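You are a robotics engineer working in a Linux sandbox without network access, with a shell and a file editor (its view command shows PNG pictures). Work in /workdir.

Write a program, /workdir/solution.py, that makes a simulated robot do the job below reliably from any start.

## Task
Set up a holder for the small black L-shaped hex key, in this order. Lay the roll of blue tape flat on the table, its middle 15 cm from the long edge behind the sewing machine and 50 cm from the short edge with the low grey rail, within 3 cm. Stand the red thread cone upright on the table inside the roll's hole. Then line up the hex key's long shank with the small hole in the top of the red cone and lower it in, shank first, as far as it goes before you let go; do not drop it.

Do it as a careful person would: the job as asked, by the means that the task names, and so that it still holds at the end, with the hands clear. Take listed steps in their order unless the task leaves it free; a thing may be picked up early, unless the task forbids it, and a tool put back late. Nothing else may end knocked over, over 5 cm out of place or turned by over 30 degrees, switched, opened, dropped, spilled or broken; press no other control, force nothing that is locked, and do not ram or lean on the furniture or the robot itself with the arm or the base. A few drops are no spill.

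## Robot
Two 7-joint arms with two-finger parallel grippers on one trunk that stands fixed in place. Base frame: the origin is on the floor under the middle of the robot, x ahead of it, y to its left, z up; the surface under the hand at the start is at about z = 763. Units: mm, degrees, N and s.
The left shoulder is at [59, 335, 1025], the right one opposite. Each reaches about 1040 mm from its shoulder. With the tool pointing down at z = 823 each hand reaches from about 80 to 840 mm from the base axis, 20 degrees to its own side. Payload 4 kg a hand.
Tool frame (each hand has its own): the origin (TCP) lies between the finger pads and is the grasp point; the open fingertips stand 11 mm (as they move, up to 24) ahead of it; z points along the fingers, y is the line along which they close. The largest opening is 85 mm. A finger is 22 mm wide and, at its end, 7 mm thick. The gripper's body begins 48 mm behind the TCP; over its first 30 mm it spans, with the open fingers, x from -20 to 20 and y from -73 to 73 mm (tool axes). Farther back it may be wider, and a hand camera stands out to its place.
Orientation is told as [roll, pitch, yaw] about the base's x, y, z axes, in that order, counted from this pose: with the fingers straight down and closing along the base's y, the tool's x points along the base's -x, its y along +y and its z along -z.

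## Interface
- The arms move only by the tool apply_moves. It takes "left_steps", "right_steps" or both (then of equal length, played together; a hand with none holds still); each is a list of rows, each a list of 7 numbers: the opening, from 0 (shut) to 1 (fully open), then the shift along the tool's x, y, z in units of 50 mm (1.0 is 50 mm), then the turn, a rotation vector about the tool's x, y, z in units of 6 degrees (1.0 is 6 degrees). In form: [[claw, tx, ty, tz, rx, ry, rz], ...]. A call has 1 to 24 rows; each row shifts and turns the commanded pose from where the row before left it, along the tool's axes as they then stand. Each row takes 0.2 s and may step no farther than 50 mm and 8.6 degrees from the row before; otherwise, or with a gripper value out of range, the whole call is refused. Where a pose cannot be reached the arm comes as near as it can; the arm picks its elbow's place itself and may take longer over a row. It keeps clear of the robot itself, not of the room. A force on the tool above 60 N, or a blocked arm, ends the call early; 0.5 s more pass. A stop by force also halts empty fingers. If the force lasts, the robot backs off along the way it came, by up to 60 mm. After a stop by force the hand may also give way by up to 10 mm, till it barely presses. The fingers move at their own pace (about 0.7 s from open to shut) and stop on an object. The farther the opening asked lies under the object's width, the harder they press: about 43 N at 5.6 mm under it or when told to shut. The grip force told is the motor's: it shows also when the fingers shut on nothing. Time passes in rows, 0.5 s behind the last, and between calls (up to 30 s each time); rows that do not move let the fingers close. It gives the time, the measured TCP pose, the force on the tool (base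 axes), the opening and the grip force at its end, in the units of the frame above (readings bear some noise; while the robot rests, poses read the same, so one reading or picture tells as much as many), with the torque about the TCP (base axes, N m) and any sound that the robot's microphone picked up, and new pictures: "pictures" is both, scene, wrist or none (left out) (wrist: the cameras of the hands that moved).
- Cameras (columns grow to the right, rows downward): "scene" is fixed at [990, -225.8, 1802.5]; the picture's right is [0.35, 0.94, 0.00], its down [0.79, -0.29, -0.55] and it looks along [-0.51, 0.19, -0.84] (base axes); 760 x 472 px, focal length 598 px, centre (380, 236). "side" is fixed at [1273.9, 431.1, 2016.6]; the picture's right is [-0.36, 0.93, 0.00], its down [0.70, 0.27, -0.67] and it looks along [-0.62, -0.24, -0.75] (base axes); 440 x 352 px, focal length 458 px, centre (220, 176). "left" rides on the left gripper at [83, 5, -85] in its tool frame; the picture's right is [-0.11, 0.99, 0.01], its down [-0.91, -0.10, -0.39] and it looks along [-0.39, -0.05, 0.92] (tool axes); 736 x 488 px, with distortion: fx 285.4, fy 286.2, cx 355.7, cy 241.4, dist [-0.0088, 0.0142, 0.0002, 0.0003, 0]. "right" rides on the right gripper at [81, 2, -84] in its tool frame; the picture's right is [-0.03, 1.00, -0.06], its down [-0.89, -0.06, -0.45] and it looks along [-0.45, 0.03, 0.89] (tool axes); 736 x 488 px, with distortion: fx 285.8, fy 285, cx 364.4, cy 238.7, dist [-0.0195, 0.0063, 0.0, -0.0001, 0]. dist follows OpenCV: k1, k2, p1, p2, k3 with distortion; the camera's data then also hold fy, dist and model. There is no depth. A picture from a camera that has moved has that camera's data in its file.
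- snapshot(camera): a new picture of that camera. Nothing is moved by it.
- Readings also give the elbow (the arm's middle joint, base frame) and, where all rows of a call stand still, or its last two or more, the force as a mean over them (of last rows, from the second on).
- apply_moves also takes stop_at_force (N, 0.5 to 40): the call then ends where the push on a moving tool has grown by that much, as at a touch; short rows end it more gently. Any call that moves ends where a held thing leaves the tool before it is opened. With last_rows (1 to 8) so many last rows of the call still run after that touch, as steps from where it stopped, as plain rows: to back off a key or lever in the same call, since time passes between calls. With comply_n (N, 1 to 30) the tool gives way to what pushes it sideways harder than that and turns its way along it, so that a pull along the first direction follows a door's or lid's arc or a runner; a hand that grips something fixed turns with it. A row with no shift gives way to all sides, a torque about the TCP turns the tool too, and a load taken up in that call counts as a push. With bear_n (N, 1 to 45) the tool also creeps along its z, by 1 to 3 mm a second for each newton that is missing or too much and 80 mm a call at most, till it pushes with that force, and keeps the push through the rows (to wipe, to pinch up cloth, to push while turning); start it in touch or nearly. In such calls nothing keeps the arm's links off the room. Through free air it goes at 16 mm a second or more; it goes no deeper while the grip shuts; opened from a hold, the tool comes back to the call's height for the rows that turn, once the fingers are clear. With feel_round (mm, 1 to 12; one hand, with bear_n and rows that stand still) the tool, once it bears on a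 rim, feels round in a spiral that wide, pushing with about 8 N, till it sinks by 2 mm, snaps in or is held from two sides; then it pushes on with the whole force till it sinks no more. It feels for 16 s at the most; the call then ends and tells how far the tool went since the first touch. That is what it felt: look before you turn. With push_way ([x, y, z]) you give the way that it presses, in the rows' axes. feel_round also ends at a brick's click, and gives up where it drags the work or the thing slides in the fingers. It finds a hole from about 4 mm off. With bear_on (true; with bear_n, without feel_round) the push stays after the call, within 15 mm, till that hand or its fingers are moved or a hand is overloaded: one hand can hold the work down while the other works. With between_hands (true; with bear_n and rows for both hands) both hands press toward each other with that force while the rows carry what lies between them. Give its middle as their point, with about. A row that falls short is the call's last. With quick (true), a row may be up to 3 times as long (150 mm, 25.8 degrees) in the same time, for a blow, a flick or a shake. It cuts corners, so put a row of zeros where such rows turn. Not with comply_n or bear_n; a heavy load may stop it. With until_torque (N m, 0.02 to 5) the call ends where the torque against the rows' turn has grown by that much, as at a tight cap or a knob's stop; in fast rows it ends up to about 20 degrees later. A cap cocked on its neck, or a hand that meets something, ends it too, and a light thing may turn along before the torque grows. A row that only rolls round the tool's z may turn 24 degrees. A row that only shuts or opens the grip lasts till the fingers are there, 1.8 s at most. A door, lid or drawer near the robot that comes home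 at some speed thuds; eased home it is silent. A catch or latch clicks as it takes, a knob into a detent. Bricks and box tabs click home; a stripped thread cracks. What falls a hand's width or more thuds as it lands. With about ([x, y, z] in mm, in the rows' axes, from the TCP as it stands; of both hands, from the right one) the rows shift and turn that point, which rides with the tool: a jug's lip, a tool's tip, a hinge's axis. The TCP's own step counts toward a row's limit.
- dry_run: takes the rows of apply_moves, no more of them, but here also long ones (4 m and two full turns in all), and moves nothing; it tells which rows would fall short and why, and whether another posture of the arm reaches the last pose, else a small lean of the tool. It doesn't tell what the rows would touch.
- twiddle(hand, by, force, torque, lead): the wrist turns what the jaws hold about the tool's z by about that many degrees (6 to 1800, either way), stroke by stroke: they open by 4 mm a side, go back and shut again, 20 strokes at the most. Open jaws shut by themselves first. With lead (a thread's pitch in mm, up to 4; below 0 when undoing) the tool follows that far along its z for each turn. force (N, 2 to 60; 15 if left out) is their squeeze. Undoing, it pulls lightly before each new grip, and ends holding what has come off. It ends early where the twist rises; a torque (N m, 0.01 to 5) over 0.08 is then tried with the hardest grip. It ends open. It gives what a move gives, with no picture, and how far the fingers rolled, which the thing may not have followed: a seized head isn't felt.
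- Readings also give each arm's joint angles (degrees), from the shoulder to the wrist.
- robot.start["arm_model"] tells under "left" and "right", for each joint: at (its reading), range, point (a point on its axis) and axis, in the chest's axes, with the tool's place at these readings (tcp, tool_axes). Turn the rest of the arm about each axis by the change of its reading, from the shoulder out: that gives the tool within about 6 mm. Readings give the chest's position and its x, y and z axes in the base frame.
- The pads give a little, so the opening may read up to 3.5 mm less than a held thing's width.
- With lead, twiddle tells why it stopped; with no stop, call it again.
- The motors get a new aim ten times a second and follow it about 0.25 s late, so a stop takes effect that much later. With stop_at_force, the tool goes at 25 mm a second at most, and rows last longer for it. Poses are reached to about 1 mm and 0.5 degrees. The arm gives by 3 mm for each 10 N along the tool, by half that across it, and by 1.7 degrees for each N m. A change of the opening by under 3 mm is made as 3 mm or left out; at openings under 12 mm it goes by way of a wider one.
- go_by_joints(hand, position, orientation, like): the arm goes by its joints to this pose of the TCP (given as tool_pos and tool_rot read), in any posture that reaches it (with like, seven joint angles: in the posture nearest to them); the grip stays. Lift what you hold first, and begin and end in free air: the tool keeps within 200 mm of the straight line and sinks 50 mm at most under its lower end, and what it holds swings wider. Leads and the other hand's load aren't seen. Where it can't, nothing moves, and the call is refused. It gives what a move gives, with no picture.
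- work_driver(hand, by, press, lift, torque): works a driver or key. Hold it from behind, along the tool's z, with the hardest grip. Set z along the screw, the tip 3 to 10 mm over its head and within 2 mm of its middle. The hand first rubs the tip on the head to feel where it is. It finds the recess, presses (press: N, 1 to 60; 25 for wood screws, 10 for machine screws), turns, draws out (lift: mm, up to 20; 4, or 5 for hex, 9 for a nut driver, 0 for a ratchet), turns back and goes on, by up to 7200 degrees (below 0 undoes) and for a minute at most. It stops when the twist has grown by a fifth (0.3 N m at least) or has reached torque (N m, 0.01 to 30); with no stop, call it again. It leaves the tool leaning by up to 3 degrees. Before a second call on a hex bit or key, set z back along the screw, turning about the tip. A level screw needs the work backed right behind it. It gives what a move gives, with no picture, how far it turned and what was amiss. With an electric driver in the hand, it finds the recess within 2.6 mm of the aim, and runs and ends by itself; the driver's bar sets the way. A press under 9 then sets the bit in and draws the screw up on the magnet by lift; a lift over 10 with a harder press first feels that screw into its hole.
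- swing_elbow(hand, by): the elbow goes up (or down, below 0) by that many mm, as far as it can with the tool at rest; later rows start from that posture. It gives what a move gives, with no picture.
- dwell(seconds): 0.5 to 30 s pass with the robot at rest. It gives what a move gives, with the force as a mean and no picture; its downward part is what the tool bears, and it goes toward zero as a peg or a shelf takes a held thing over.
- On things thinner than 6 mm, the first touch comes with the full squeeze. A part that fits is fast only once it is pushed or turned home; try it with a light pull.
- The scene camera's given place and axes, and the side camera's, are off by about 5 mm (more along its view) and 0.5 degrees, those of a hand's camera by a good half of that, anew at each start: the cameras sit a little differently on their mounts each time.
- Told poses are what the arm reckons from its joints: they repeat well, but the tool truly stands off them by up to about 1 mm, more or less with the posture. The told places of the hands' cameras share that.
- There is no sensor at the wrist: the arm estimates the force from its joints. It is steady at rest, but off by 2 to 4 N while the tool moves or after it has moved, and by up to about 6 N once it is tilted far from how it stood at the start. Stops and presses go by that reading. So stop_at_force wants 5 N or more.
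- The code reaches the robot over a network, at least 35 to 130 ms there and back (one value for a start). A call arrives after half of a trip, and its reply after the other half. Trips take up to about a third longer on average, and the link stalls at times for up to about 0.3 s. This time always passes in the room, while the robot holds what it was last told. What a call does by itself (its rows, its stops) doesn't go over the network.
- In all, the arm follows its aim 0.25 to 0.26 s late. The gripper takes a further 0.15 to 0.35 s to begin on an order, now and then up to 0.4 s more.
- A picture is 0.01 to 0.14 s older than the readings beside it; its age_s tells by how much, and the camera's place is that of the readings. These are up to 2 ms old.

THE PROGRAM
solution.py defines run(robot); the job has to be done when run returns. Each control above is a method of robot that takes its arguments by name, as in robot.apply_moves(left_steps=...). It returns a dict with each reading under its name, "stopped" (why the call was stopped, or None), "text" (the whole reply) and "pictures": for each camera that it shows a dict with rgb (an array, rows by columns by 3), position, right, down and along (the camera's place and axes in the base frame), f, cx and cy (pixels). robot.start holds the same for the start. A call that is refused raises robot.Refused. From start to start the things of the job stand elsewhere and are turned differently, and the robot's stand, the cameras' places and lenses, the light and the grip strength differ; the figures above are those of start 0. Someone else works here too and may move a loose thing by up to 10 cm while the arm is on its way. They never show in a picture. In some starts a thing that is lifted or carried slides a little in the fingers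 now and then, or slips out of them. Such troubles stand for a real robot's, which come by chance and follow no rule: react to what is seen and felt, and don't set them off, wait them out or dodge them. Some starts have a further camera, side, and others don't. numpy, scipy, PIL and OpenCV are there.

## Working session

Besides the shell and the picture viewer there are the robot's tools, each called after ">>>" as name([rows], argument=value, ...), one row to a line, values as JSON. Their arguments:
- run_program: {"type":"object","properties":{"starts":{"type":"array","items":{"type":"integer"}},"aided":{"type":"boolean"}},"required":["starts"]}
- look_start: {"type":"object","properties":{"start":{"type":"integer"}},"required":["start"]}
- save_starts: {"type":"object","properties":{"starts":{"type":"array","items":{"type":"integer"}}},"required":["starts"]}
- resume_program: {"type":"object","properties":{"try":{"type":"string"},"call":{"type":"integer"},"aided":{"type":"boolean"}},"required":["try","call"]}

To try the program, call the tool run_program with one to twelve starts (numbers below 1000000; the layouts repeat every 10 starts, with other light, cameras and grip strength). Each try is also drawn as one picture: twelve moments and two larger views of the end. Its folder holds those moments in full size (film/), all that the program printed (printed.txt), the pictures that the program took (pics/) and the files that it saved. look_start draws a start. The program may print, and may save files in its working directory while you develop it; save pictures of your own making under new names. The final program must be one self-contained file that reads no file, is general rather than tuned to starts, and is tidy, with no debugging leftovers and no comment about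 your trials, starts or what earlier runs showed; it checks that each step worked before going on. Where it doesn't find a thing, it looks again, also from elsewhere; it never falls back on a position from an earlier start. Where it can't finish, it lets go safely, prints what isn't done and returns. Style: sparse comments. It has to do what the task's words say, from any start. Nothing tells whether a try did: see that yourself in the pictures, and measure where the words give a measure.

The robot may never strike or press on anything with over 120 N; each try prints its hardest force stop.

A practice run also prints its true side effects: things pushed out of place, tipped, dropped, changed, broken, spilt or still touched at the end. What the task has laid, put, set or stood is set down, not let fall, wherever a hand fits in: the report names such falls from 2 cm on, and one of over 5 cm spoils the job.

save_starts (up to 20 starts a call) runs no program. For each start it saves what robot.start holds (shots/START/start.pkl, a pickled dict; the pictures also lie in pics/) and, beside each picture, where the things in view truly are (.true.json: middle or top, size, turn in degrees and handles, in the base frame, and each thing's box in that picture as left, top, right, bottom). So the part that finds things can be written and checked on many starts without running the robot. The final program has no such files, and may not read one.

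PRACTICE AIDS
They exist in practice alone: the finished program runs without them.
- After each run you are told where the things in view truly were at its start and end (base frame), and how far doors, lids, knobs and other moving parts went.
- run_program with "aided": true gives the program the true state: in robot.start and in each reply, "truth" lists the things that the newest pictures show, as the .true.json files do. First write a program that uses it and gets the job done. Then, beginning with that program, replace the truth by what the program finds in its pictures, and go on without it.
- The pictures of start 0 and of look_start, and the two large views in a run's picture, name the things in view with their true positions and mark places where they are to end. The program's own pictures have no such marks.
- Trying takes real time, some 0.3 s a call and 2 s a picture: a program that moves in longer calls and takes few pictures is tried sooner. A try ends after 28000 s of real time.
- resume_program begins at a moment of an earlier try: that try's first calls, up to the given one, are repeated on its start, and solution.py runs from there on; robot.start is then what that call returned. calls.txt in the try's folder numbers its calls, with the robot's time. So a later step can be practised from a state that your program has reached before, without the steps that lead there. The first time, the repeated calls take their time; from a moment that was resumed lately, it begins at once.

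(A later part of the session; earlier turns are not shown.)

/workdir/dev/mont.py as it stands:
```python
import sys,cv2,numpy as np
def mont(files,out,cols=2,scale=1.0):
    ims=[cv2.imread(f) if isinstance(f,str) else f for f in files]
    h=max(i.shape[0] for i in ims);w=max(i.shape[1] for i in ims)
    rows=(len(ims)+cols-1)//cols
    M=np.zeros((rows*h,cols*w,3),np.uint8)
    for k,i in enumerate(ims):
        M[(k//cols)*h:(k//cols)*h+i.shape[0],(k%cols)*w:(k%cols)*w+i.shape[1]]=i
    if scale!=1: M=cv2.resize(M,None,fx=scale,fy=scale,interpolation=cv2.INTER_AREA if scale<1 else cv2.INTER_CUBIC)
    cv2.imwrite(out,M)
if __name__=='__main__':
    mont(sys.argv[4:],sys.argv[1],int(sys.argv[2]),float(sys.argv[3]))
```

View /workdir/dev/m1.png

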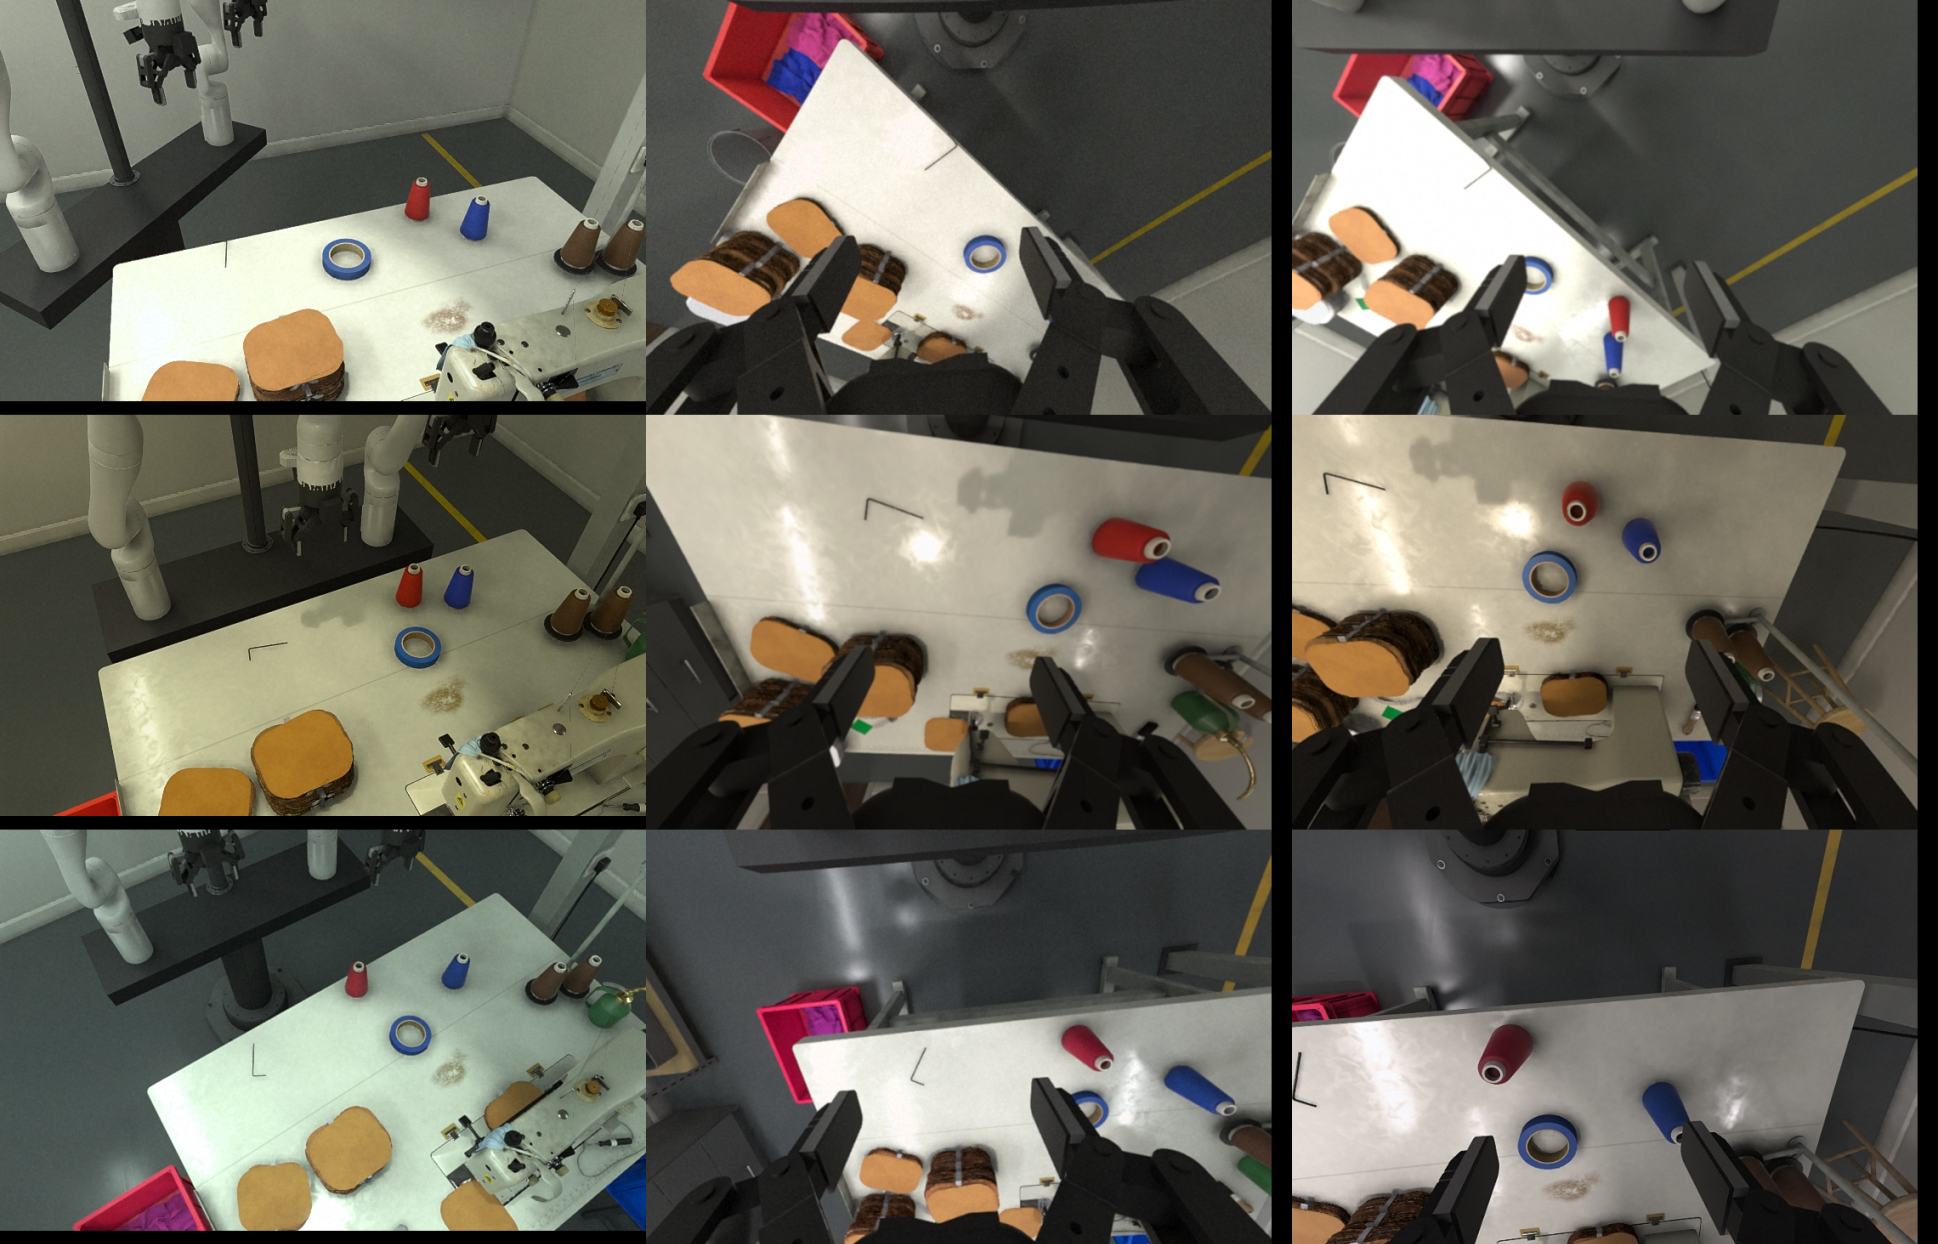

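View /workdir/dev/m2.png

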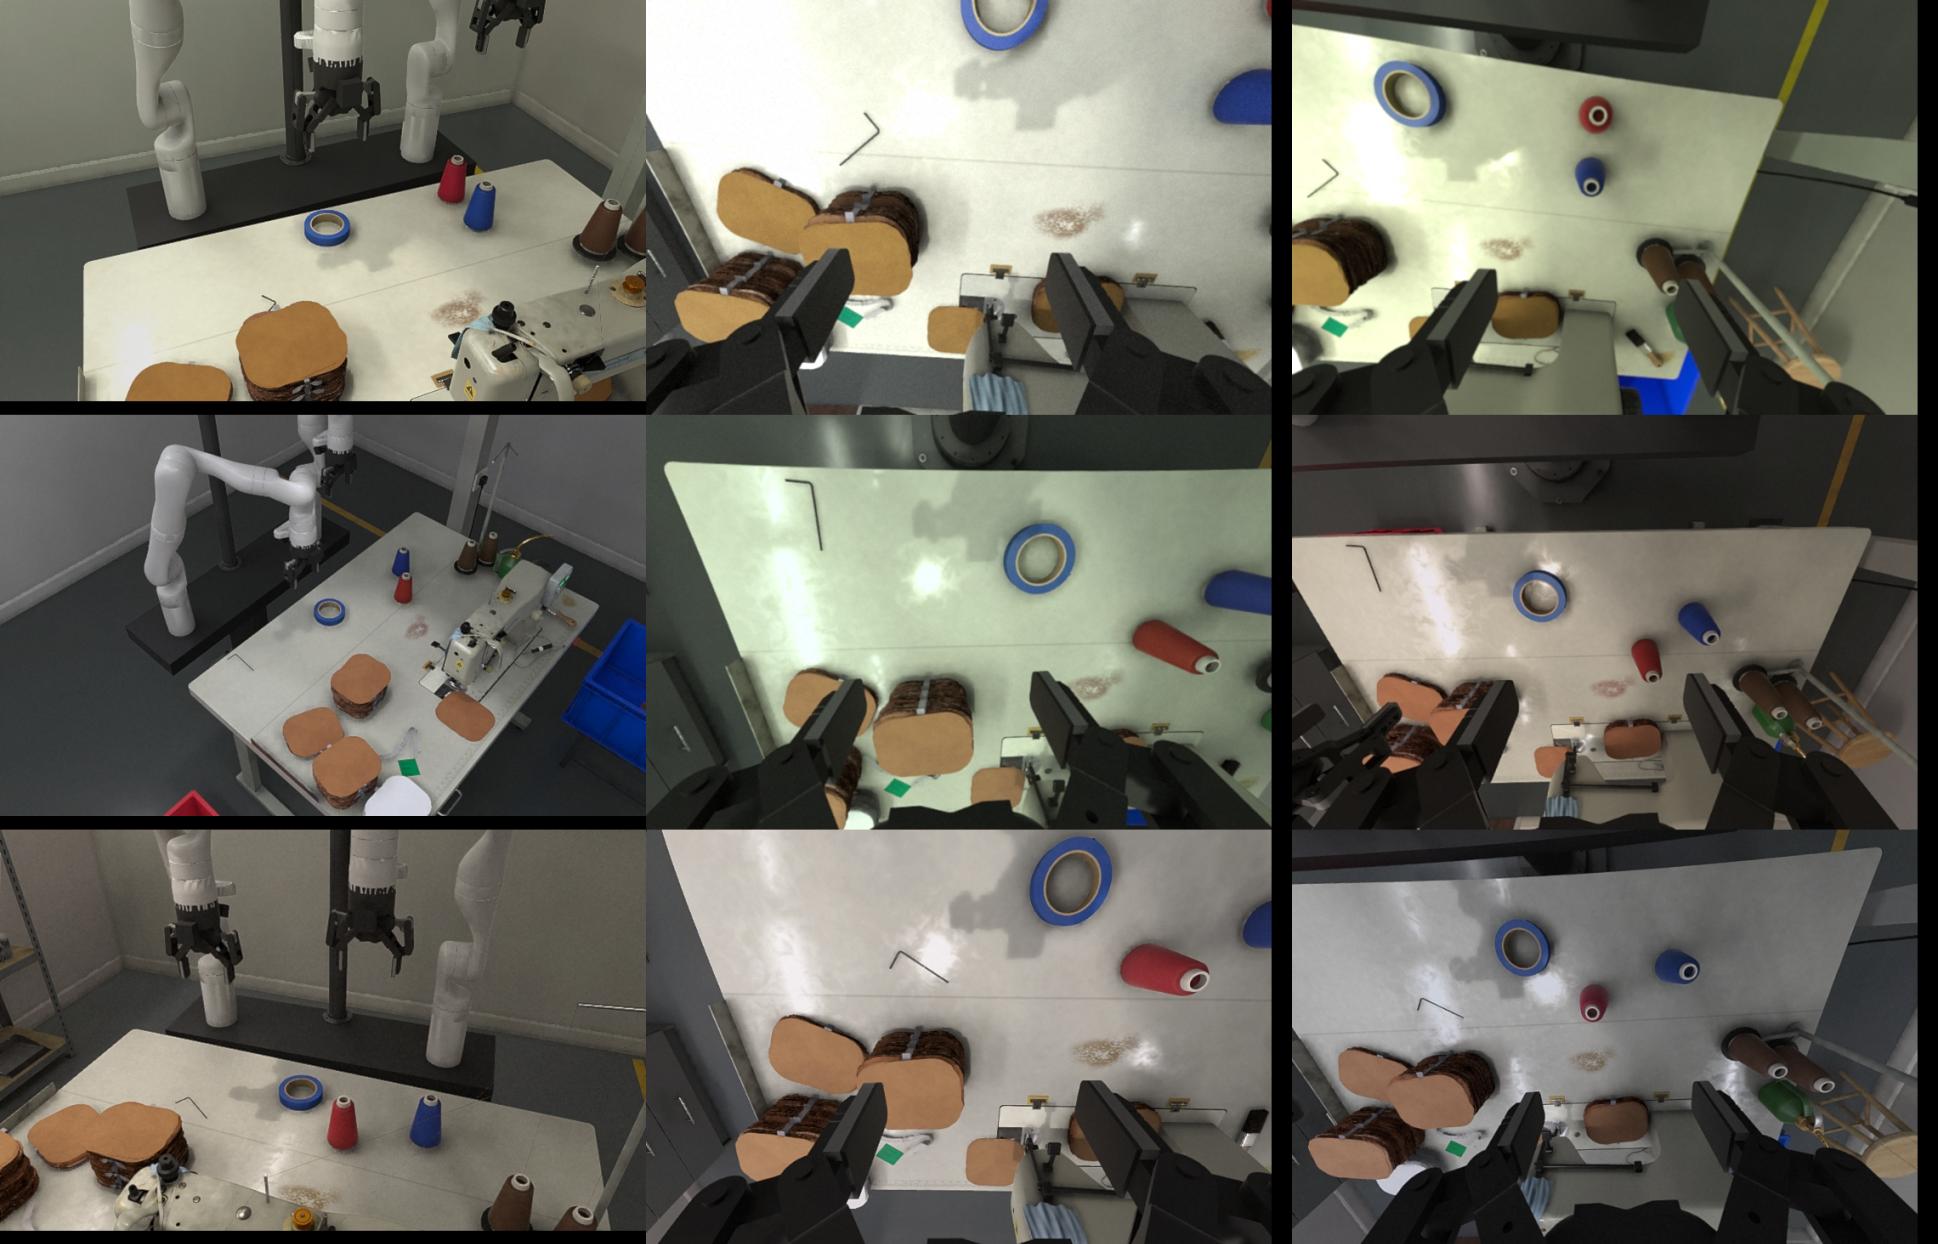

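View /workdir/dev/m3.png

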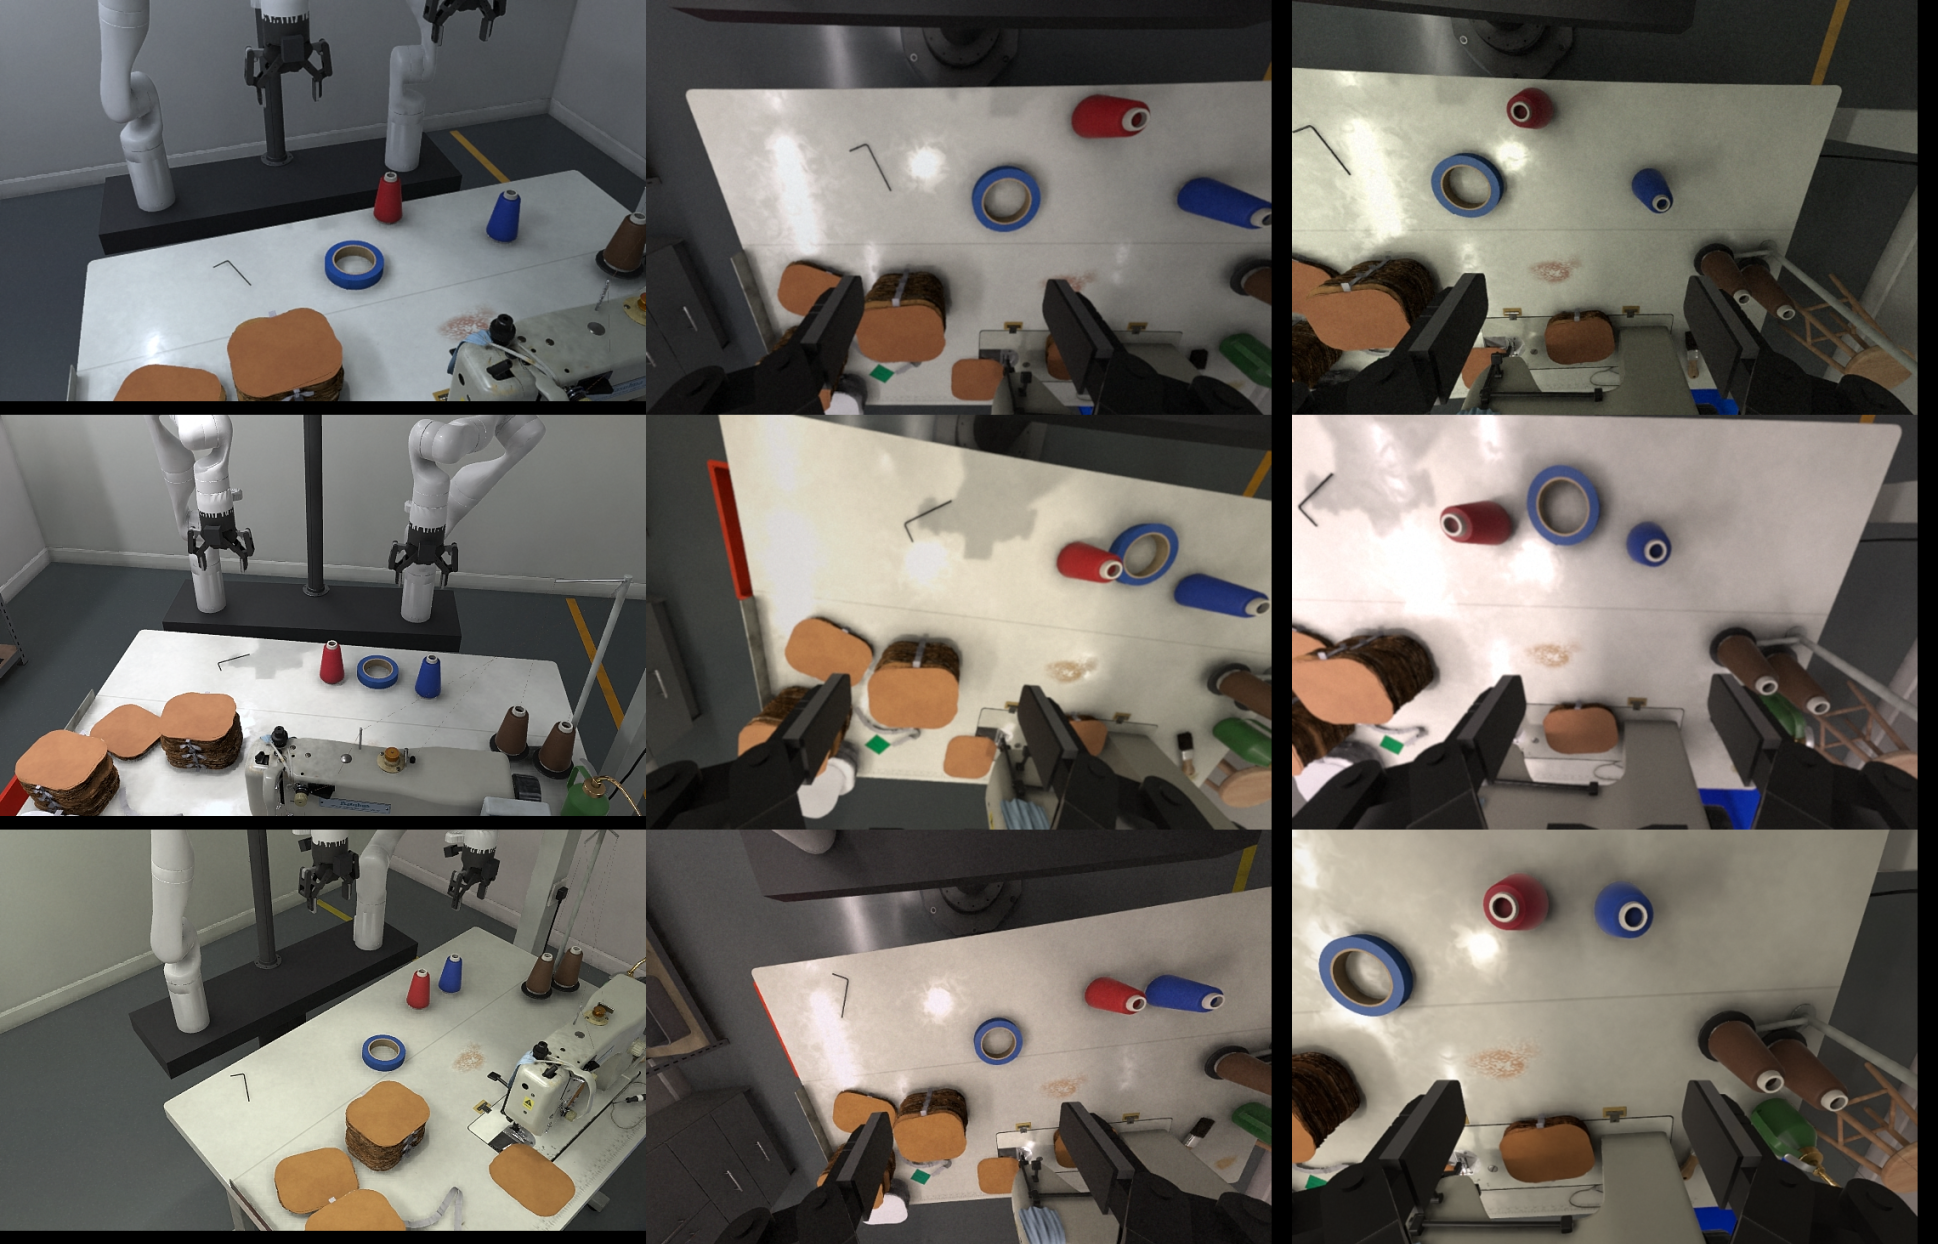

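```bash
cd /workdir; cat > dev/zoom.py <<'E'
import json,cv2,sys
sys.path.insert(0,'dev')
from mont import mont
ims=[]
for s,c,n in [(6,'scene','red thread cone'),(7,'scene','red thread cone'),(6,'right','red thread cone'),(9,'left','red thread cone'),(4,'left','red thread cone'),(6,'right','masking tape'),(9,'left','masking tape'),(7,'scene','masking tape'),(5,'right','hex key'),(2,'right','hex key')]:
    t=json.load(open(f'shots/{s}/pics/000_{c}.true.json'))
    o=[o for o in t['things'] if o['name']==n][0]
    l,t_,r,b=o['box'];cx,cy=(l+r)//2,(t_+b)//2;h=max(r-l,b-t_)//2+8
    im=cv2.copyMakeBorder(cv2.imread(f'shots/{s}/pics/000_{c}.png'),100,100,100,100,0)
    ims.append(cv2.resize(im[cy-h+100:cy+h+100,cx-h+100:cx+h+100],(360,360),interpolation=cv2.INTER_CUBIC))
mont(ims,'dev/z.png',5)
E
python3 dev/zoom.py
```

```text
(no output)
```

View /workdir/dev/z.png

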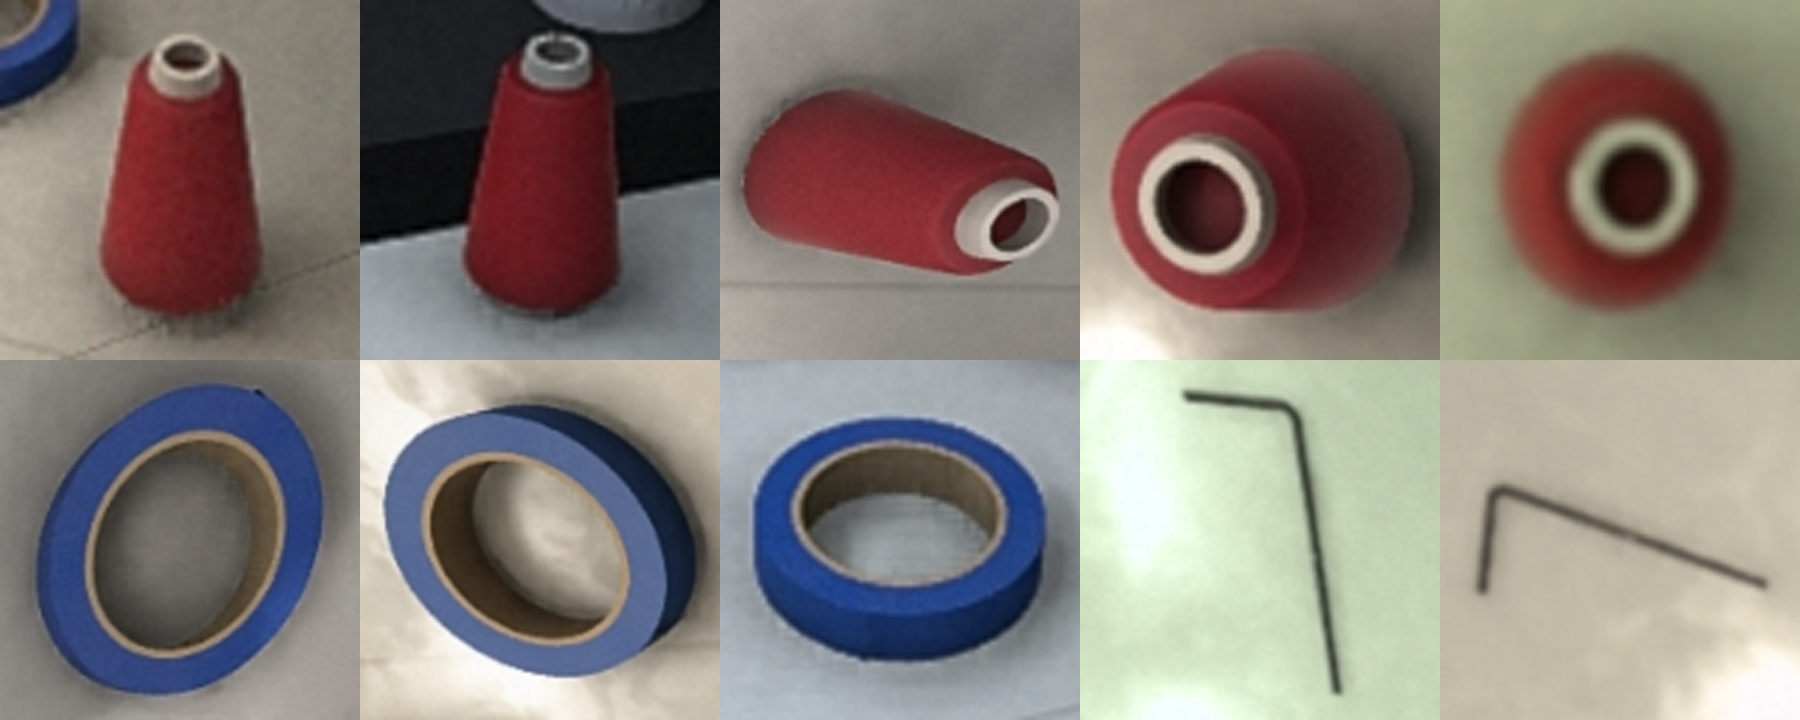

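```bash
cd /workdir; ls . dev; python3 -c "
import pickle
for s in [1,2,13]:
    d=pickle.load(open(f'shots/{s}/start.pkl','rb'))
    print(d['text']); print(d['arm_model'])
    for c in ['left','right']:
        p=d['pictures'][c];print(c,{a:(b if a!='rgb' else b.shape) for a,b in p.items()})
"
```

```text
.:
dev
pics
shots
start0

dev:
m1.png
m2.png
m3.png
mont.py
z.png
zoom.py
time: 0.0
left_tool_pos: [337.1, 165.9, 1182.8]
left_tool_rot: [-0.1, -0.1, -0.1]
left_ft_force: [0.0, 0.0, 0.0]
left_torque: [0.0, 0.0, 0.0]
left_grip_width: 85.2
left_grasp_force: 0.0
left_joint angles: [30.7, 1.4, 0.4, 80.0, -0.1, 98.4, 149.7]
left_elbow: [72.2, 328.9, 1445.0]
right_tool_pos: [355.6, -121.7, 1161.2]
right_tool_rot: [0.0, 0.0, 0.0]
right_ft_force: [0.0, 0.0, 0.0]
right_torque: [0.0, 0.0, 0.0]
right_grip_width: 85.2
right_grasp_force: 0.1
right_joint angles: [30.6, 6.8, -5.1, 78.1, 0.6, 95.1, 144.4]
right_elbow: [105.1, -310.0, 1443.1]
chest position: [0.1, 0.3, 1024.8]
chest axes: [[1.0, 0.0, 0.0], [0.0, 1.0, 0.0], [0.0, 0.0, 1.0]]
{'left': {'at': [30.73, 1.41, 0.41, 80.0, -0.09, 98.42, 149.74], 'range': [[-175.0, 175.0], [-126.0, 126.0], [-175.0, 175.0], [2.0, 145.0], [-175.0, 175.0], [-117.0, 117.0], [-175.0, 175.0]], 'point': [[60.0, 330.0, -128.4], [62.7, 334.6, 0.0], [70.5, 337.5, 210.3], [71.7, 329.3, 420.6], [246.4, 219.8, 451.7], [336.7, 166.7, 467.5], [336.9, 166.2, 300.1]], 'axis': [[0.0, 0.0, -1.0], [0.511, 0.8596, 0.0], [0.0212, -0.0126, 0.9997], [0.5048, 0.8633, 0.0002], [0.8536, -0.4991, 0.1492], [0.505, 0.8631, -0.0013], [0.0018, -0.0026, -1.0]], 'slides': [False, False, False, False, False, False, False], 'tcp': [337.2, 165.8, 158.0], 'tool_axes': [[-1.0, 0.0011, -0.0018], [0.0011, 1.0, -0.0026], [0.0018, -0.0026, -1.0]]}, 'right': {'at': [30.63, 6.81, -5.07,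 78.13, 0.6, 95.11, 144.38], 'range': [[-175.0, 175.0], [-126.0, 126.0], [-175.0, 175.0], [2.0, 145.0], [-175.0, 175.0], [-117.0, 117.0], [-175.0, 175.0]], 'point': [[60.0, -330.0, -128.4], [62.7, -334.6, 0.0], [87.5, -327.4, 208.9], [105.2, -309.5, 417.9], [270.3, -183.4, 436.4], [356.0, -121.8, 445.8], [355.8, -121.7, 278.4]], 'axis': [[0.0, 0.0, 1.0], [-0.5095, 0.8605, 0.0], [-0.1021, -0.0604, -0.9929], [-0.583, 0.8124, 0.0105], [-0.8098, -0.58, -0.0887], [-0.5823, 0.813, 0.0001], [0.0003, 0.0001, 1.0]], 'slides': [False, False, False, False, False, False, False], 'tcp': [355.8, -121.8, 136.3], 'tool_axes': [[-1.0, 0.0001, 0.0003], [0.0001, 1.0, -0.0001], [-0.0003, -0.0001, -1.0]]}}
left {'position': array([ 255. ,  162. , 1265.2]), 'right': array([-0.017 ,  0.9989, -0.0433]), 'down': array([0.9107, 0.0333, 0.4119]), 'along': array([ 0.4128, -0.0324, -0.9103]), 'f': 272.8, 'cx': 358.6, 'cy': 240.4, 'fy': 273.0, 'dist': array([-0.0122,  0.0044, -0.0008,  0.    ,  0.    ]), 'model': 'radial', 'age_s': 0.07, 'rgb': (488, 736, 3)}
right {'position': array([ 276.9, -116.4, 1244.4]), 'right': array([0.0264, 0.999 , 0.0379]), 'down': array([ 0.8757, -0.0413,  0.4811]), 'along': array([ 0.4821,  0.0204, -0.8759]), 'f': 259.3, 'cx': 367.9, 'cy': 241.6, 'fy': 259.8, 'dist': array([ 0.0411, -0.0011,  0.0027, -0.001 ,  0.    ]), 'model': 'radial', 'age_s': 0.075, 'rgb': (488, 736, 3)}
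time: 0.0
left_tool_pos: [347.1, 301.7, 1176.8]
left_tool_rot: [0.0, 0.0, -0.1]
left_ft_force: [0.0, 0.0, 0.0]
left_torque: [0.0, 0.0, 0.0]
left_grip_width: 85.1
left_grasp_force: 0.0
left_joint angles: [105.5, -25.8, 62.6, 87.0, 23.5, 104.3, 140.8]
left_elbow: [116.1, 499.0, 1406.0]
right_tool_pos: [376.4, 2.9, 1089.3]
right_tool_rot: [0.1, 0.0, -0.1]
right_ft_force: [0.0, 0.0, 0.0]
right_torque: [0.0, 0.0, 0.0]
right_grip_width: 85.1
right_grasp_force: 0.1
right_joint angles: [46.4, 20.2, 0.2, 73.7, -0.1, 86.1, 133.7]
right_elbow: [164.1, -229.0, 1420.0]
chest position: [0.0, 0.0, 1024.7]
chest axes: [[1.0, -0.0004, 0.0], [0.0004, 1.0, 0.0], [0.0, 0.0, 1.0]]
{'left': {'at': [105.49, -25.83, 62.56, 87.0, 23.46, 104.35, 140.75], 'range': [[-175.0, 175.0], [-126.0, 126.0], [-175.0, 175.0], [2.0, 145.0], [-175.0, 175.0], [-117.0, 117.0], [-175.0, 175.0]], 'point': [[60.0, 330.0, -128.4], [65.2, 328.6, 0.0], [95.8, 415.2, 189.4], [116.1, 499.4, 381.2], [268.1, 367.3, 435.3], [347.4, 302.1, 461.5], [347.2, 301.9, 294.0]], 'axis': [[0.0, 0.0, -1.0], [0.9637, -0.2671, 0.0], [0.1163, 0.4198, 0.9001], [0.6574, 0.6468, -0.3866], [0.7496, -0.6139, 0.2476], [0.6338, 0.7735, -0.0011], [-0.0009, -0.0006, -1.0]], 'slides': [False, False, False, False, False, False, False], 'tcp': [347.0, 301.8, 152.0], 'tool_axes': [[-1.0, 0.0015, 0.0009], [0.0015, 1.0, -0.0007], [-0.0009, -0.0006, -1.0]]}, 'right': {'at': [46.39, 20.16, 0.19, 73.68, -0.08, 86.09, 133.75], 'range': [[-175.0, 175.0], [-126.0, 126.0], [-175.0, 175.0], [2.0, 145.0], [-175.0, 175.0], [-117.0, 117.0], [-175.0, 175.0]], 'point': [[60.0, -330.0, -128.4], [63.9, -333.7, 0.0], [118.5, -285.6, 197.5], [163.9, -228.7, 395.0], [303.2, -74.1, 381.0], [376.3, 2.3, 373.9], [376.3, 2.6, 206.5]], 'axis': [[0.0, 0.0, 1.0], [-0.7241, 0.6897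, 0.0], [-0.2377, -0.2496, -0.9387], [-0.7219, 0.692, -0.0011], [-0.6905, -0.7203, 0.067], [-0.7219, 0.692, 0.0003], [-0.0007, -0.0011, 1.0]], 'slides': [False, False, False, False, False, False, False], 'tcp': [376.3, 2.7, 64.4], 'tool_axes': [[-1.0, 0.0007, -0.0007], [0.0007, 1.0, 0.0011], [0.0007, 0.0011, -1.0]]}}
left {'position': array([ 273.4,  301.5, 1256. ]), 'right': array([-0.0438,  0.9979,  0.048 ]), 'down': array([0.8712, 0.0146, 0.4907]), 'along': array([ 0.4889,  0.0634, -0.87  ]), 'f': 299.1, 'cx': 378.1, 'cy': 229.4, 'fy': 300.1, 'dist': array([ 0.0248, -0.0153, -0.0007,  0.0001,  0.    ]), 'model': 'radial', 'age_s': 0.024, 'rgb': (488, 736, 3)}
right {'position': array([ 299.2,    3.8, 1170. ]), 'right': array([-0.0841,  0.9961,  0.0246]), 'down': array([0.8772, 0.0624, 0.4761]), 'along': array([ 0.4728,  0.0616, -0.8791]), 'f': 252.2, 'cx': 377.0, 'cy': 243.4, 'fy': 252.5, 'dist': array([0.0027, 0.0023, 0.0009, 0.0009, 0.    ]), 'model': 'radial', 'age_s': 0.03, 'rgb': (488, 736, 3)}
time: 0.0
left_tool_pos: [412.1, 203.6, 1131.2]
left_tool_rot: [0.0, 0.0, -0.1]
left_ft_force: [0.0, 0.0, 0.0]
left_torque: [0.0, 0.0, 0.0]
left_grip_width: 85.1
left_grasp_force: 0.0
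left_joint angles: [-23.3, 14.7, -56.8, 80.7, 12.2, 91.1, 147.6]
left_elbow: [150.0, 378.2, 1433.1]
right_tool_pos: [449.7, -94.4, 1121.2]
right_tool_rot: [0.1, -0.1, 0.0]
right_ft_force: [0.0, 0.0, 0.0]
right_torque: [0.0, 0.0, 0.0]
right_grip_width: 85.1
right_grasp_force: 0.0
right_joint angles: [18.0, 21.0, -20.7, 68.2, 7.3, 92.0, 142.8]
right_elbow: [203.0, -290.1, 1418.1]
chest position: [0.0, 0.1, 1024.8]
chest axes: [[1.0, -0.0004, 0.0], [0.0004, 1.0, 0.0], [0.0, 0.0, 1.0]]
{'left': {'at': [-23.31, 14.68, -56.82, 80.7, 12.24, 91.05, 147.64], 'range': [[-175.0, 175.0], [-126.0, 126.0], [-175.0, 175.0], [2.0, 145.0], [-175.0, 175.0], [-117.0, 117.0], [-175.0, 175.0]], 'point': [[60.0, 330.0, -128.4], [57.9, 334.9, 0.0], [104.3, 361.9, 203.5], [149.9, 377.7, 408.4], [322.5, 260.9, 413.8], [411.9, 204.0, 415.8], [411.9, 203.7, 248.4]], 'axis': [[0.0, 0.0, -1.0], [-0.3957, 0.9184, 0.0], [0.2328, 0.1003, 0.9674], [0.527, 0.823, -0.2121], [0.8443, -0.5356, 0.0194], [0.5357, 0.8444, -0.0001], [0.0008, -0.0006, -1.0]], 'slides': [False, False, False, False, False, False, False], 'tcp': [412.0, 203.6, 106.3], 'tool_axes': [[-1.0, 0.0006, -0.0008], [0.0006, 1.0, -0.0006], [0.0008, -0.0006, -1.0]]}, 'right': {'at': [17.97, 21.02, -20.74, 68.15, 7.28, 91.98, 142.81], 'range': [[-175.0, 175.0], [-126.0, 126.0], [-175.0, 175.0], [2.0, 145.0], [-175.0, 175.0], [-117.0, 117.0], [-175.0, 175.0]], 'point': [[60.0, -330.0, -128.4], [61.7, -335.1, 0.0], [135.4, -317.9, 196.4], [203.3, -289.6, 393.6], [365.5, -158.7, 401.9], [449.7, -94.6, 405.7], [449.7, -94.3, 238.2]], 'axis': [[0.0, 0.0, 1.0], [-0.3085, 0.9512, 0.0], [-0.3412, -0.1107, -0.9335], [-0.603, 0.7875, 0.127], [-0.7962, -0.6039, -0.036], [-0.6043, 0.7968, 0.0004], [-0.0009, -0.0011, 1.0]], 'slides': [False, False, False,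 False, False, False, False], 'tcp': [449.9, -94.1, 96.2], 'tool_axes': [[-1.0, 0.0002, -0.0009], [0.0002, 1.0, 0.0011], [0.0009, 0.0011, -1.0]]}}
left {'position': array([ 335.5,  205.4, 1216.1]), 'right': array([-0.0388,  0.9992, -0.0064]), 'down': array([0.9229, 0.0383, 0.3831]), 'along': array([ 0.3831,  0.009 , -0.9237]), 'f': 272.5, 'cx': 357.8, 'cy': 243.2, 'fy': 272.6, 'dist': array([-0.013 ,  0.0058,  0.0005, -0.0013,  0.    ]), 'model': 'radial', 'age_s': 0.022, 'rgb': (488, 736, 3)}
right {'position': array([ 369.6,  -92.3, 1202.8]), 'right': array([-0.0175,  0.9982, -0.0569]), 'down': array([0.8875, 0.0418, 0.4589]), 'along': array([ 0.4605, -0.0425, -0.8867]), 'f': 288.0, 'cx': 358.2, 'cy': 241.2, 'fy': 288.1, 'dist': array([-0.0027,  0.0063,  0.0018,  0.0002,  0.    ]), 'model': 'radial', 'age_s': 0.022, 'rgb': (488, 736, 3)}
```

```bash
cd /workdir; cat > dev/lib0.py <<'E'
import pickle
import numpy as np
import cv2
from scipy.spatial.transform import Rotation as Rot

DOWN = np.diag([-1.0, 1.0, -1.0])
UP = np.array([0.0, 0.0, 1.0])
np.set_printoptions(precision=2, suppress=True, linewidth=160)

def unit(v):
    v = np.asarray(v, float)
    return v / np.linalg.norm(v)

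def turn(axis, deg):
    return Rot.from_rotvec(unit(axis) * np.radians(deg)).as_matrix()

def axes_zx(z, x):
    z = unit(z); x = np.asarray(x, float); x = unit(x - z * (x @ z))
    return np.column_stack([x, np.cross(z, x), z])

class Bot:
    def __init__(s, robot):
        s.r = robot; s.last = robot.start; s.grip = {h: min(1, robot.start[h + '_grip_width'] / 85) if robot.start[h+'_grasp_force'] < 5 else 0.0 for h in ('left', 'right')}; s.n = 0
    def pose(s, h):
        return np.array(s.last[h + '_tool_pos'], float), Rot.from_euler('xyz', s.last[h + '_tool_rot'], degrees=True).as_matrix() @ DOWN
    def rows(s, h, p, R, step=30, ang=7):
        p0, R0 = s.pose(h)
        p = p0 if p is None else np.array(p, float); R = R0 if R is None else R
        rv = Rot.from_matrix(R0.T @ R).as_rotvec()
        n = int(max(1, np.ceil(np.linalg.norm(p - p0) / step), np.ceil(np.degrees(np.linalg.norm(rv)) / ang)))
        rows = []
        for i in range(n):
            Ri = R0 @ Rot.from_rotvec(rv * i / n).as_matrix()
            rows.append([s.grip[h]] + list(Ri.T @ (p - p0) / n / 50) + list(np.degrees(rv) / n / 6))
        return [[float(v) for v in r] for r in rows], p, R
    def move(s, h, p=None, R=None, g=None, step=30, ang=7, tag='', **kw):
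        if g is not None: s.grip[h] = g / 85
        rows, p, R = s.rows(h, p, R, step, ang)
        for i in range(0, len(rows), 24):
            s.last = s.r.apply_moves(**{h + '_steps': rows[i:i + 24]}, **kw)
            if s.last['stopped']: break
        q, Q = s.pose(h)
        print(tag, h, 't', s.last['time'], 'to', p, 'err', q - p, 'ang %.2f' % np.degrees(Rot.from_matrix(Q.T @ R).magnitude()), 'F', s.last[h + '_ft_force'], 'w', s.last[h + '_grip_width'], s.last[h + '_grasp_force'], 'q', s.last[h + '_joint angles'], 'stop', s.last['stopped'])
        return s.last
    def snap(s, c, name=''):
        o = s.r.snapshot(camera=c); s.n += 1
        pickle.dump({'pic': o['pictures'][c], 'state': {k: v for k, v in s.last.items() if k != 'pictures'}, 'truth': o.get('truth')}, open('s%02d_%s_%s.pkl' % (s.n, c, name), 'wb'))
        return o

def things(o):
    t = o['truth']
    if isinstance(t, dict):
        t = t.get('things') or [x for v in t.values() for x in (v['things'] if isinstance(v, dict) else v)]
    return {x['name']: x for x in t}
E
cat > dev/e1.py <<'E'
def run(robot):
    b = Bot(robot)
    print(robot.start['truth'])
    T = things(robot.start)
    key = T['hex key']; cone = T['red thread cone']
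    zt = key['foot_top_z'][0]
    a = np.radians(key['yaw']); kx = np.array([np.cos(a), np.sin(a), 0]); ky = np.cross(UP, kx)
    corner = np.array(key['centre']) + kx * 46 - ky * 16.5
    g = corner - kx * 19
    R = axes_zx(-UP, kx)
    b.move('left', [400, 380, 1100])
    b.move('right', [g[0], g[1], zt + 130], R, g=30)
    o = b.snap('right', 'key'); print(o['text']); print(o.keys())
    b.move('right', [g[0], g[1], zt + 50], R)
    b.snap('right', 'key')
    o = b.move('right', [g[0], g[1], zt + 10], R, step=2, stop_at_force=6); print(o['text'])
    o = b.move('right', tag='still')
    p, _ = b.pose('right')
    b.move('right', p + UP * 1.5)
    o = b.move('right', g=0); print(o['text'])
    b.snap('right', 'held')
    b.move('right', p + UP * 40)
    b.snap('right', 'held')
    b.move('right', p + UP * 230)
    c = np.array(cone['centre'], float); c[2] = zt + 118
    R2 = axes_zx([0, 1, 0], UP)
    tcp = c + UP * 95 - R2[:, 2] * 22
    rows, _, _ = b.rows('right', tcp, R2)
    print(robot.dry_run(right_steps=rows[:24]))
    b.move('right', tcp, R2)
    o = b.snap('right', 'over'); print(o['truth'])
    b.move('left', c + [30, 130, 30], axes_zx([-0.3, -1, -0.3], UP))
    o = b.snap('left', 'over'); print(o['truth'])
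    o = b.snap('scene', 'over'); print(o['truth'])
    b.move('right', tcp - UP * 110, R2, step=4, stop_at_force=6)
    o = b.snap('left', 'in'); print(o['truth'])
    b.snap('right', 'in')
    b.move('right', g=14)
    o = b.snap('left', 'in'); print(o['truth'])
    p, _ = b.pose('right')
    b.move('right', p - R2[:, 2] * 50, step=10)
    o = b.snap('left', 'in'); print(o['truth'])
    b.snap('right', 'in')
E
cat dev/lib0.py dev/e1.py > solution.py
```

```text
(no output)
```

>>> run_program(starts=[0], aided=true)

```text
start 0: the program ran to its end; ended at 35 s after 27 calls; force stops 0; side effects: hex key is still touched; cone red is still touched; picture: runs/002_start0/film.png
truly, at the start (base frame, mm): masking tape middle [488.0, 192.0, 775.0], turned 116.0 degrees; table's back leaf top [391.0, 80.0, 763.0], turned 95.0 degrees; red thread cone middle [327.0, 84.0, 822.0], turned 39.0 degrees; hex key middle [551.0, -67.0, 764.0], turned -113.0 degrees; blue thread cone middle [400.0, 334.0, 822.0], turned 102.0 degrees
truly, at the end (base frame, mm): masking tape middle [488.0, 192.0, 775.0], turned 116.0 degrees; table's back leaf top [391.0, 80.0, 763.0], turned 95.0 degrees; red thread cone middle [327.0, 60.0, 829.0], turned 36.0 degrees; hex key middle [306.0, 51.0, 842.0], turned -55.0 degrees; blue thread cone middle [400.0, 334.0, 822.0], turned 102.0 degrees; brown thread cone middle [566.0, 526.0, 849.0], turned 95.0 degrees; tied bundle of patches middle [696.0, -170.0, 847.0], turned 96.0 degrees; brown patch middle [697.0, -169.0, 865.0], its own corners [[767.0, -223.0, 865.0], [738.0, -90.0, 865.0], [628.0, -114.0, 865.0], [657.0, -247.0, 865.0]], 100% lying open; brown patch middle [699.0, -169.0, 862.0], its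 own corners [[767.0, -222.0, 862.0], [746.0, -95.0, 862.0], [635.0, -109.0, 862.0], [652.0, -243.0, 862.0]], 100% lying open; brown patch middle [700.0, -169.0, 864.0], its own corners [[762.0, -232.0, 864.0], [757.0, -103.0, 864.0], [639.0, -106.0, 864.0], [650.0, -241.0, 864.0]], 100% lying open; tied bundle of patches middle [698.0, -167.0, 816.0], turned 98.0 degrees; tied bundle of patches middle [696.0, -166.0, 781.0], turned 97.0 degrees
truly, parts that move: foot lifter lever turns from 0 (shut) to 80 (open) degrees: 80 at the start, 80 to 80 on the way, 80 at the end; foot pressure knob turns from -180 (shut) to 180 (open) degrees: 0 at the start, 0 to 0 on the way, 0 at the end
, 'size': [173.0, 141.0, 37.0], 'yaw': 97.0, 'tilt': 0, 'foot_top_z': [763.0, 800.0]}]
 right t 34.8 to [327.6  12.3 892.2] err [-1.  -0.1  1.2] ang 0.33 F [-1.3, -3.6, 2.3] w 14.0 0.0 q [-43.7, 110.2, -70.0, 133.3, 29.8, -3.3, 88.7] stop None
[{'name': 'masking tape', 'centre': [488.0, 192.0, 775.0], 'size': [114.0, 114.0, 25.0], 'yaw': 116.0, 'tilt': 0, 'foot_top_z': [763.0, 788.0]}, {'name': "table's back leaf", 'top': [391.0, 80.0, 763.0], 'size': [1180.0, 270.0], 'yaw': 95.0}, {'name': 'red thread cone', 'centre': [327.0, 60.0, 829.0], 'size': [68.0, 68.0, 118.0], 'yaw': 36.0, 'tilt': 22, 'foot_top_z': [756.0, 902.0]}, {'name': 'hex key', 'centre': [306.0, 51.0, 842.0], 'size': [95.0, 36.0, 3.0], 'yaw': -55.0, 'tilt': 103, 'foot_top_z': [792.0, 891.0], 'handles': [[320.0, 51.0, 829.0]]}, {'name': 'blue thread cone', 'centre': [400.0, 334.0, 822.0], 'size': [68.0, 68.0, 118.0], 'yaw': 102.0, 'tilt': 0, 'foot_top_z': [763.0, 881.0]}, {'name': 'brown thread cone', 'centre': [566.0, 526.0, 849.0], 'size': [68.0, 68.0, 118.0], 'yaw': 95.0, 'tilt': 0, 'foot_top_z': [790.0, 908.0]}, {'name':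 'tied bundle of patches', 'centre': [696.0, -170.0, 847.0], 'size': [152.0, 148.0, 29.0], 'yaw': 96.0, 'tilt': 0, 'foot_top_z': [832.0, 862.0]}, {'name': 'brown patch', 'centre': [697.0, -169.0, 865.0], 'corners': [[632.0, -108.0, 865.0], [657.0, -247.0, 865.0], [767.0, -223.0, 865.0], [738.0, -90.0, 865.0]], 'top_z': 865.0, 'own_corners': [[767.0, -223.0, 865.0], [738.0, -90.0, 865.0], [628.0, -114.0, 865.0], [657.0, -247.0, 865.0]], 'lies_open': 1.0}, {'name': 'brown patch', 'centre': [699.0, -169.0, 862.0], 'corners': [[635.0, -109.0, 862.0], [652.0, -243.0, 862.0], [767.0, -222.0, 862.0], [746.0, -95.0, 862.0]], 'top_z': 862.0, 'own_corners': [[767.0, -222.0, 862.0], [746.0, -95.0, 862.0], [635.0, -109.0, 862.0], [652.0, -243.0, 862.0]], 'lies_open': 1.0}, {'name': 'brown patch', 'centre': [700.0, -169.0, 864.0], 'corners': [[639.0, -106.0, 864.0], [650.0, -241.0, 864.0], [762.0, -232.0, 864.0], [751.0, -97.0, 864.0]], 'top_z': 864.0, 'own_corners': [[762.0, -232.0, 864.0], [757.0, -103.0, 864.0], [639.0, -106.0, 864.0], [650.0, -241.0, 864.0]], 'lies_open': 1.0}, {'name': 'tied bundle of patches', 'centre': [698.0, -167.0, 816.0], 'size': [174.0, 138.0, 33.0], 'yaw': 98.0, 'tilt': 0, 'foot_top_z': [800.0, 832.0]}, {'name': 'tied bundle of patches', 'centre': [696.0, -166.0, 781.0], 'size': [173.0, 141.0, 37.0], 'yaw': 97.0, 'tilt': 0, 'foot_top_z': [763.0, 800.0]}]
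```

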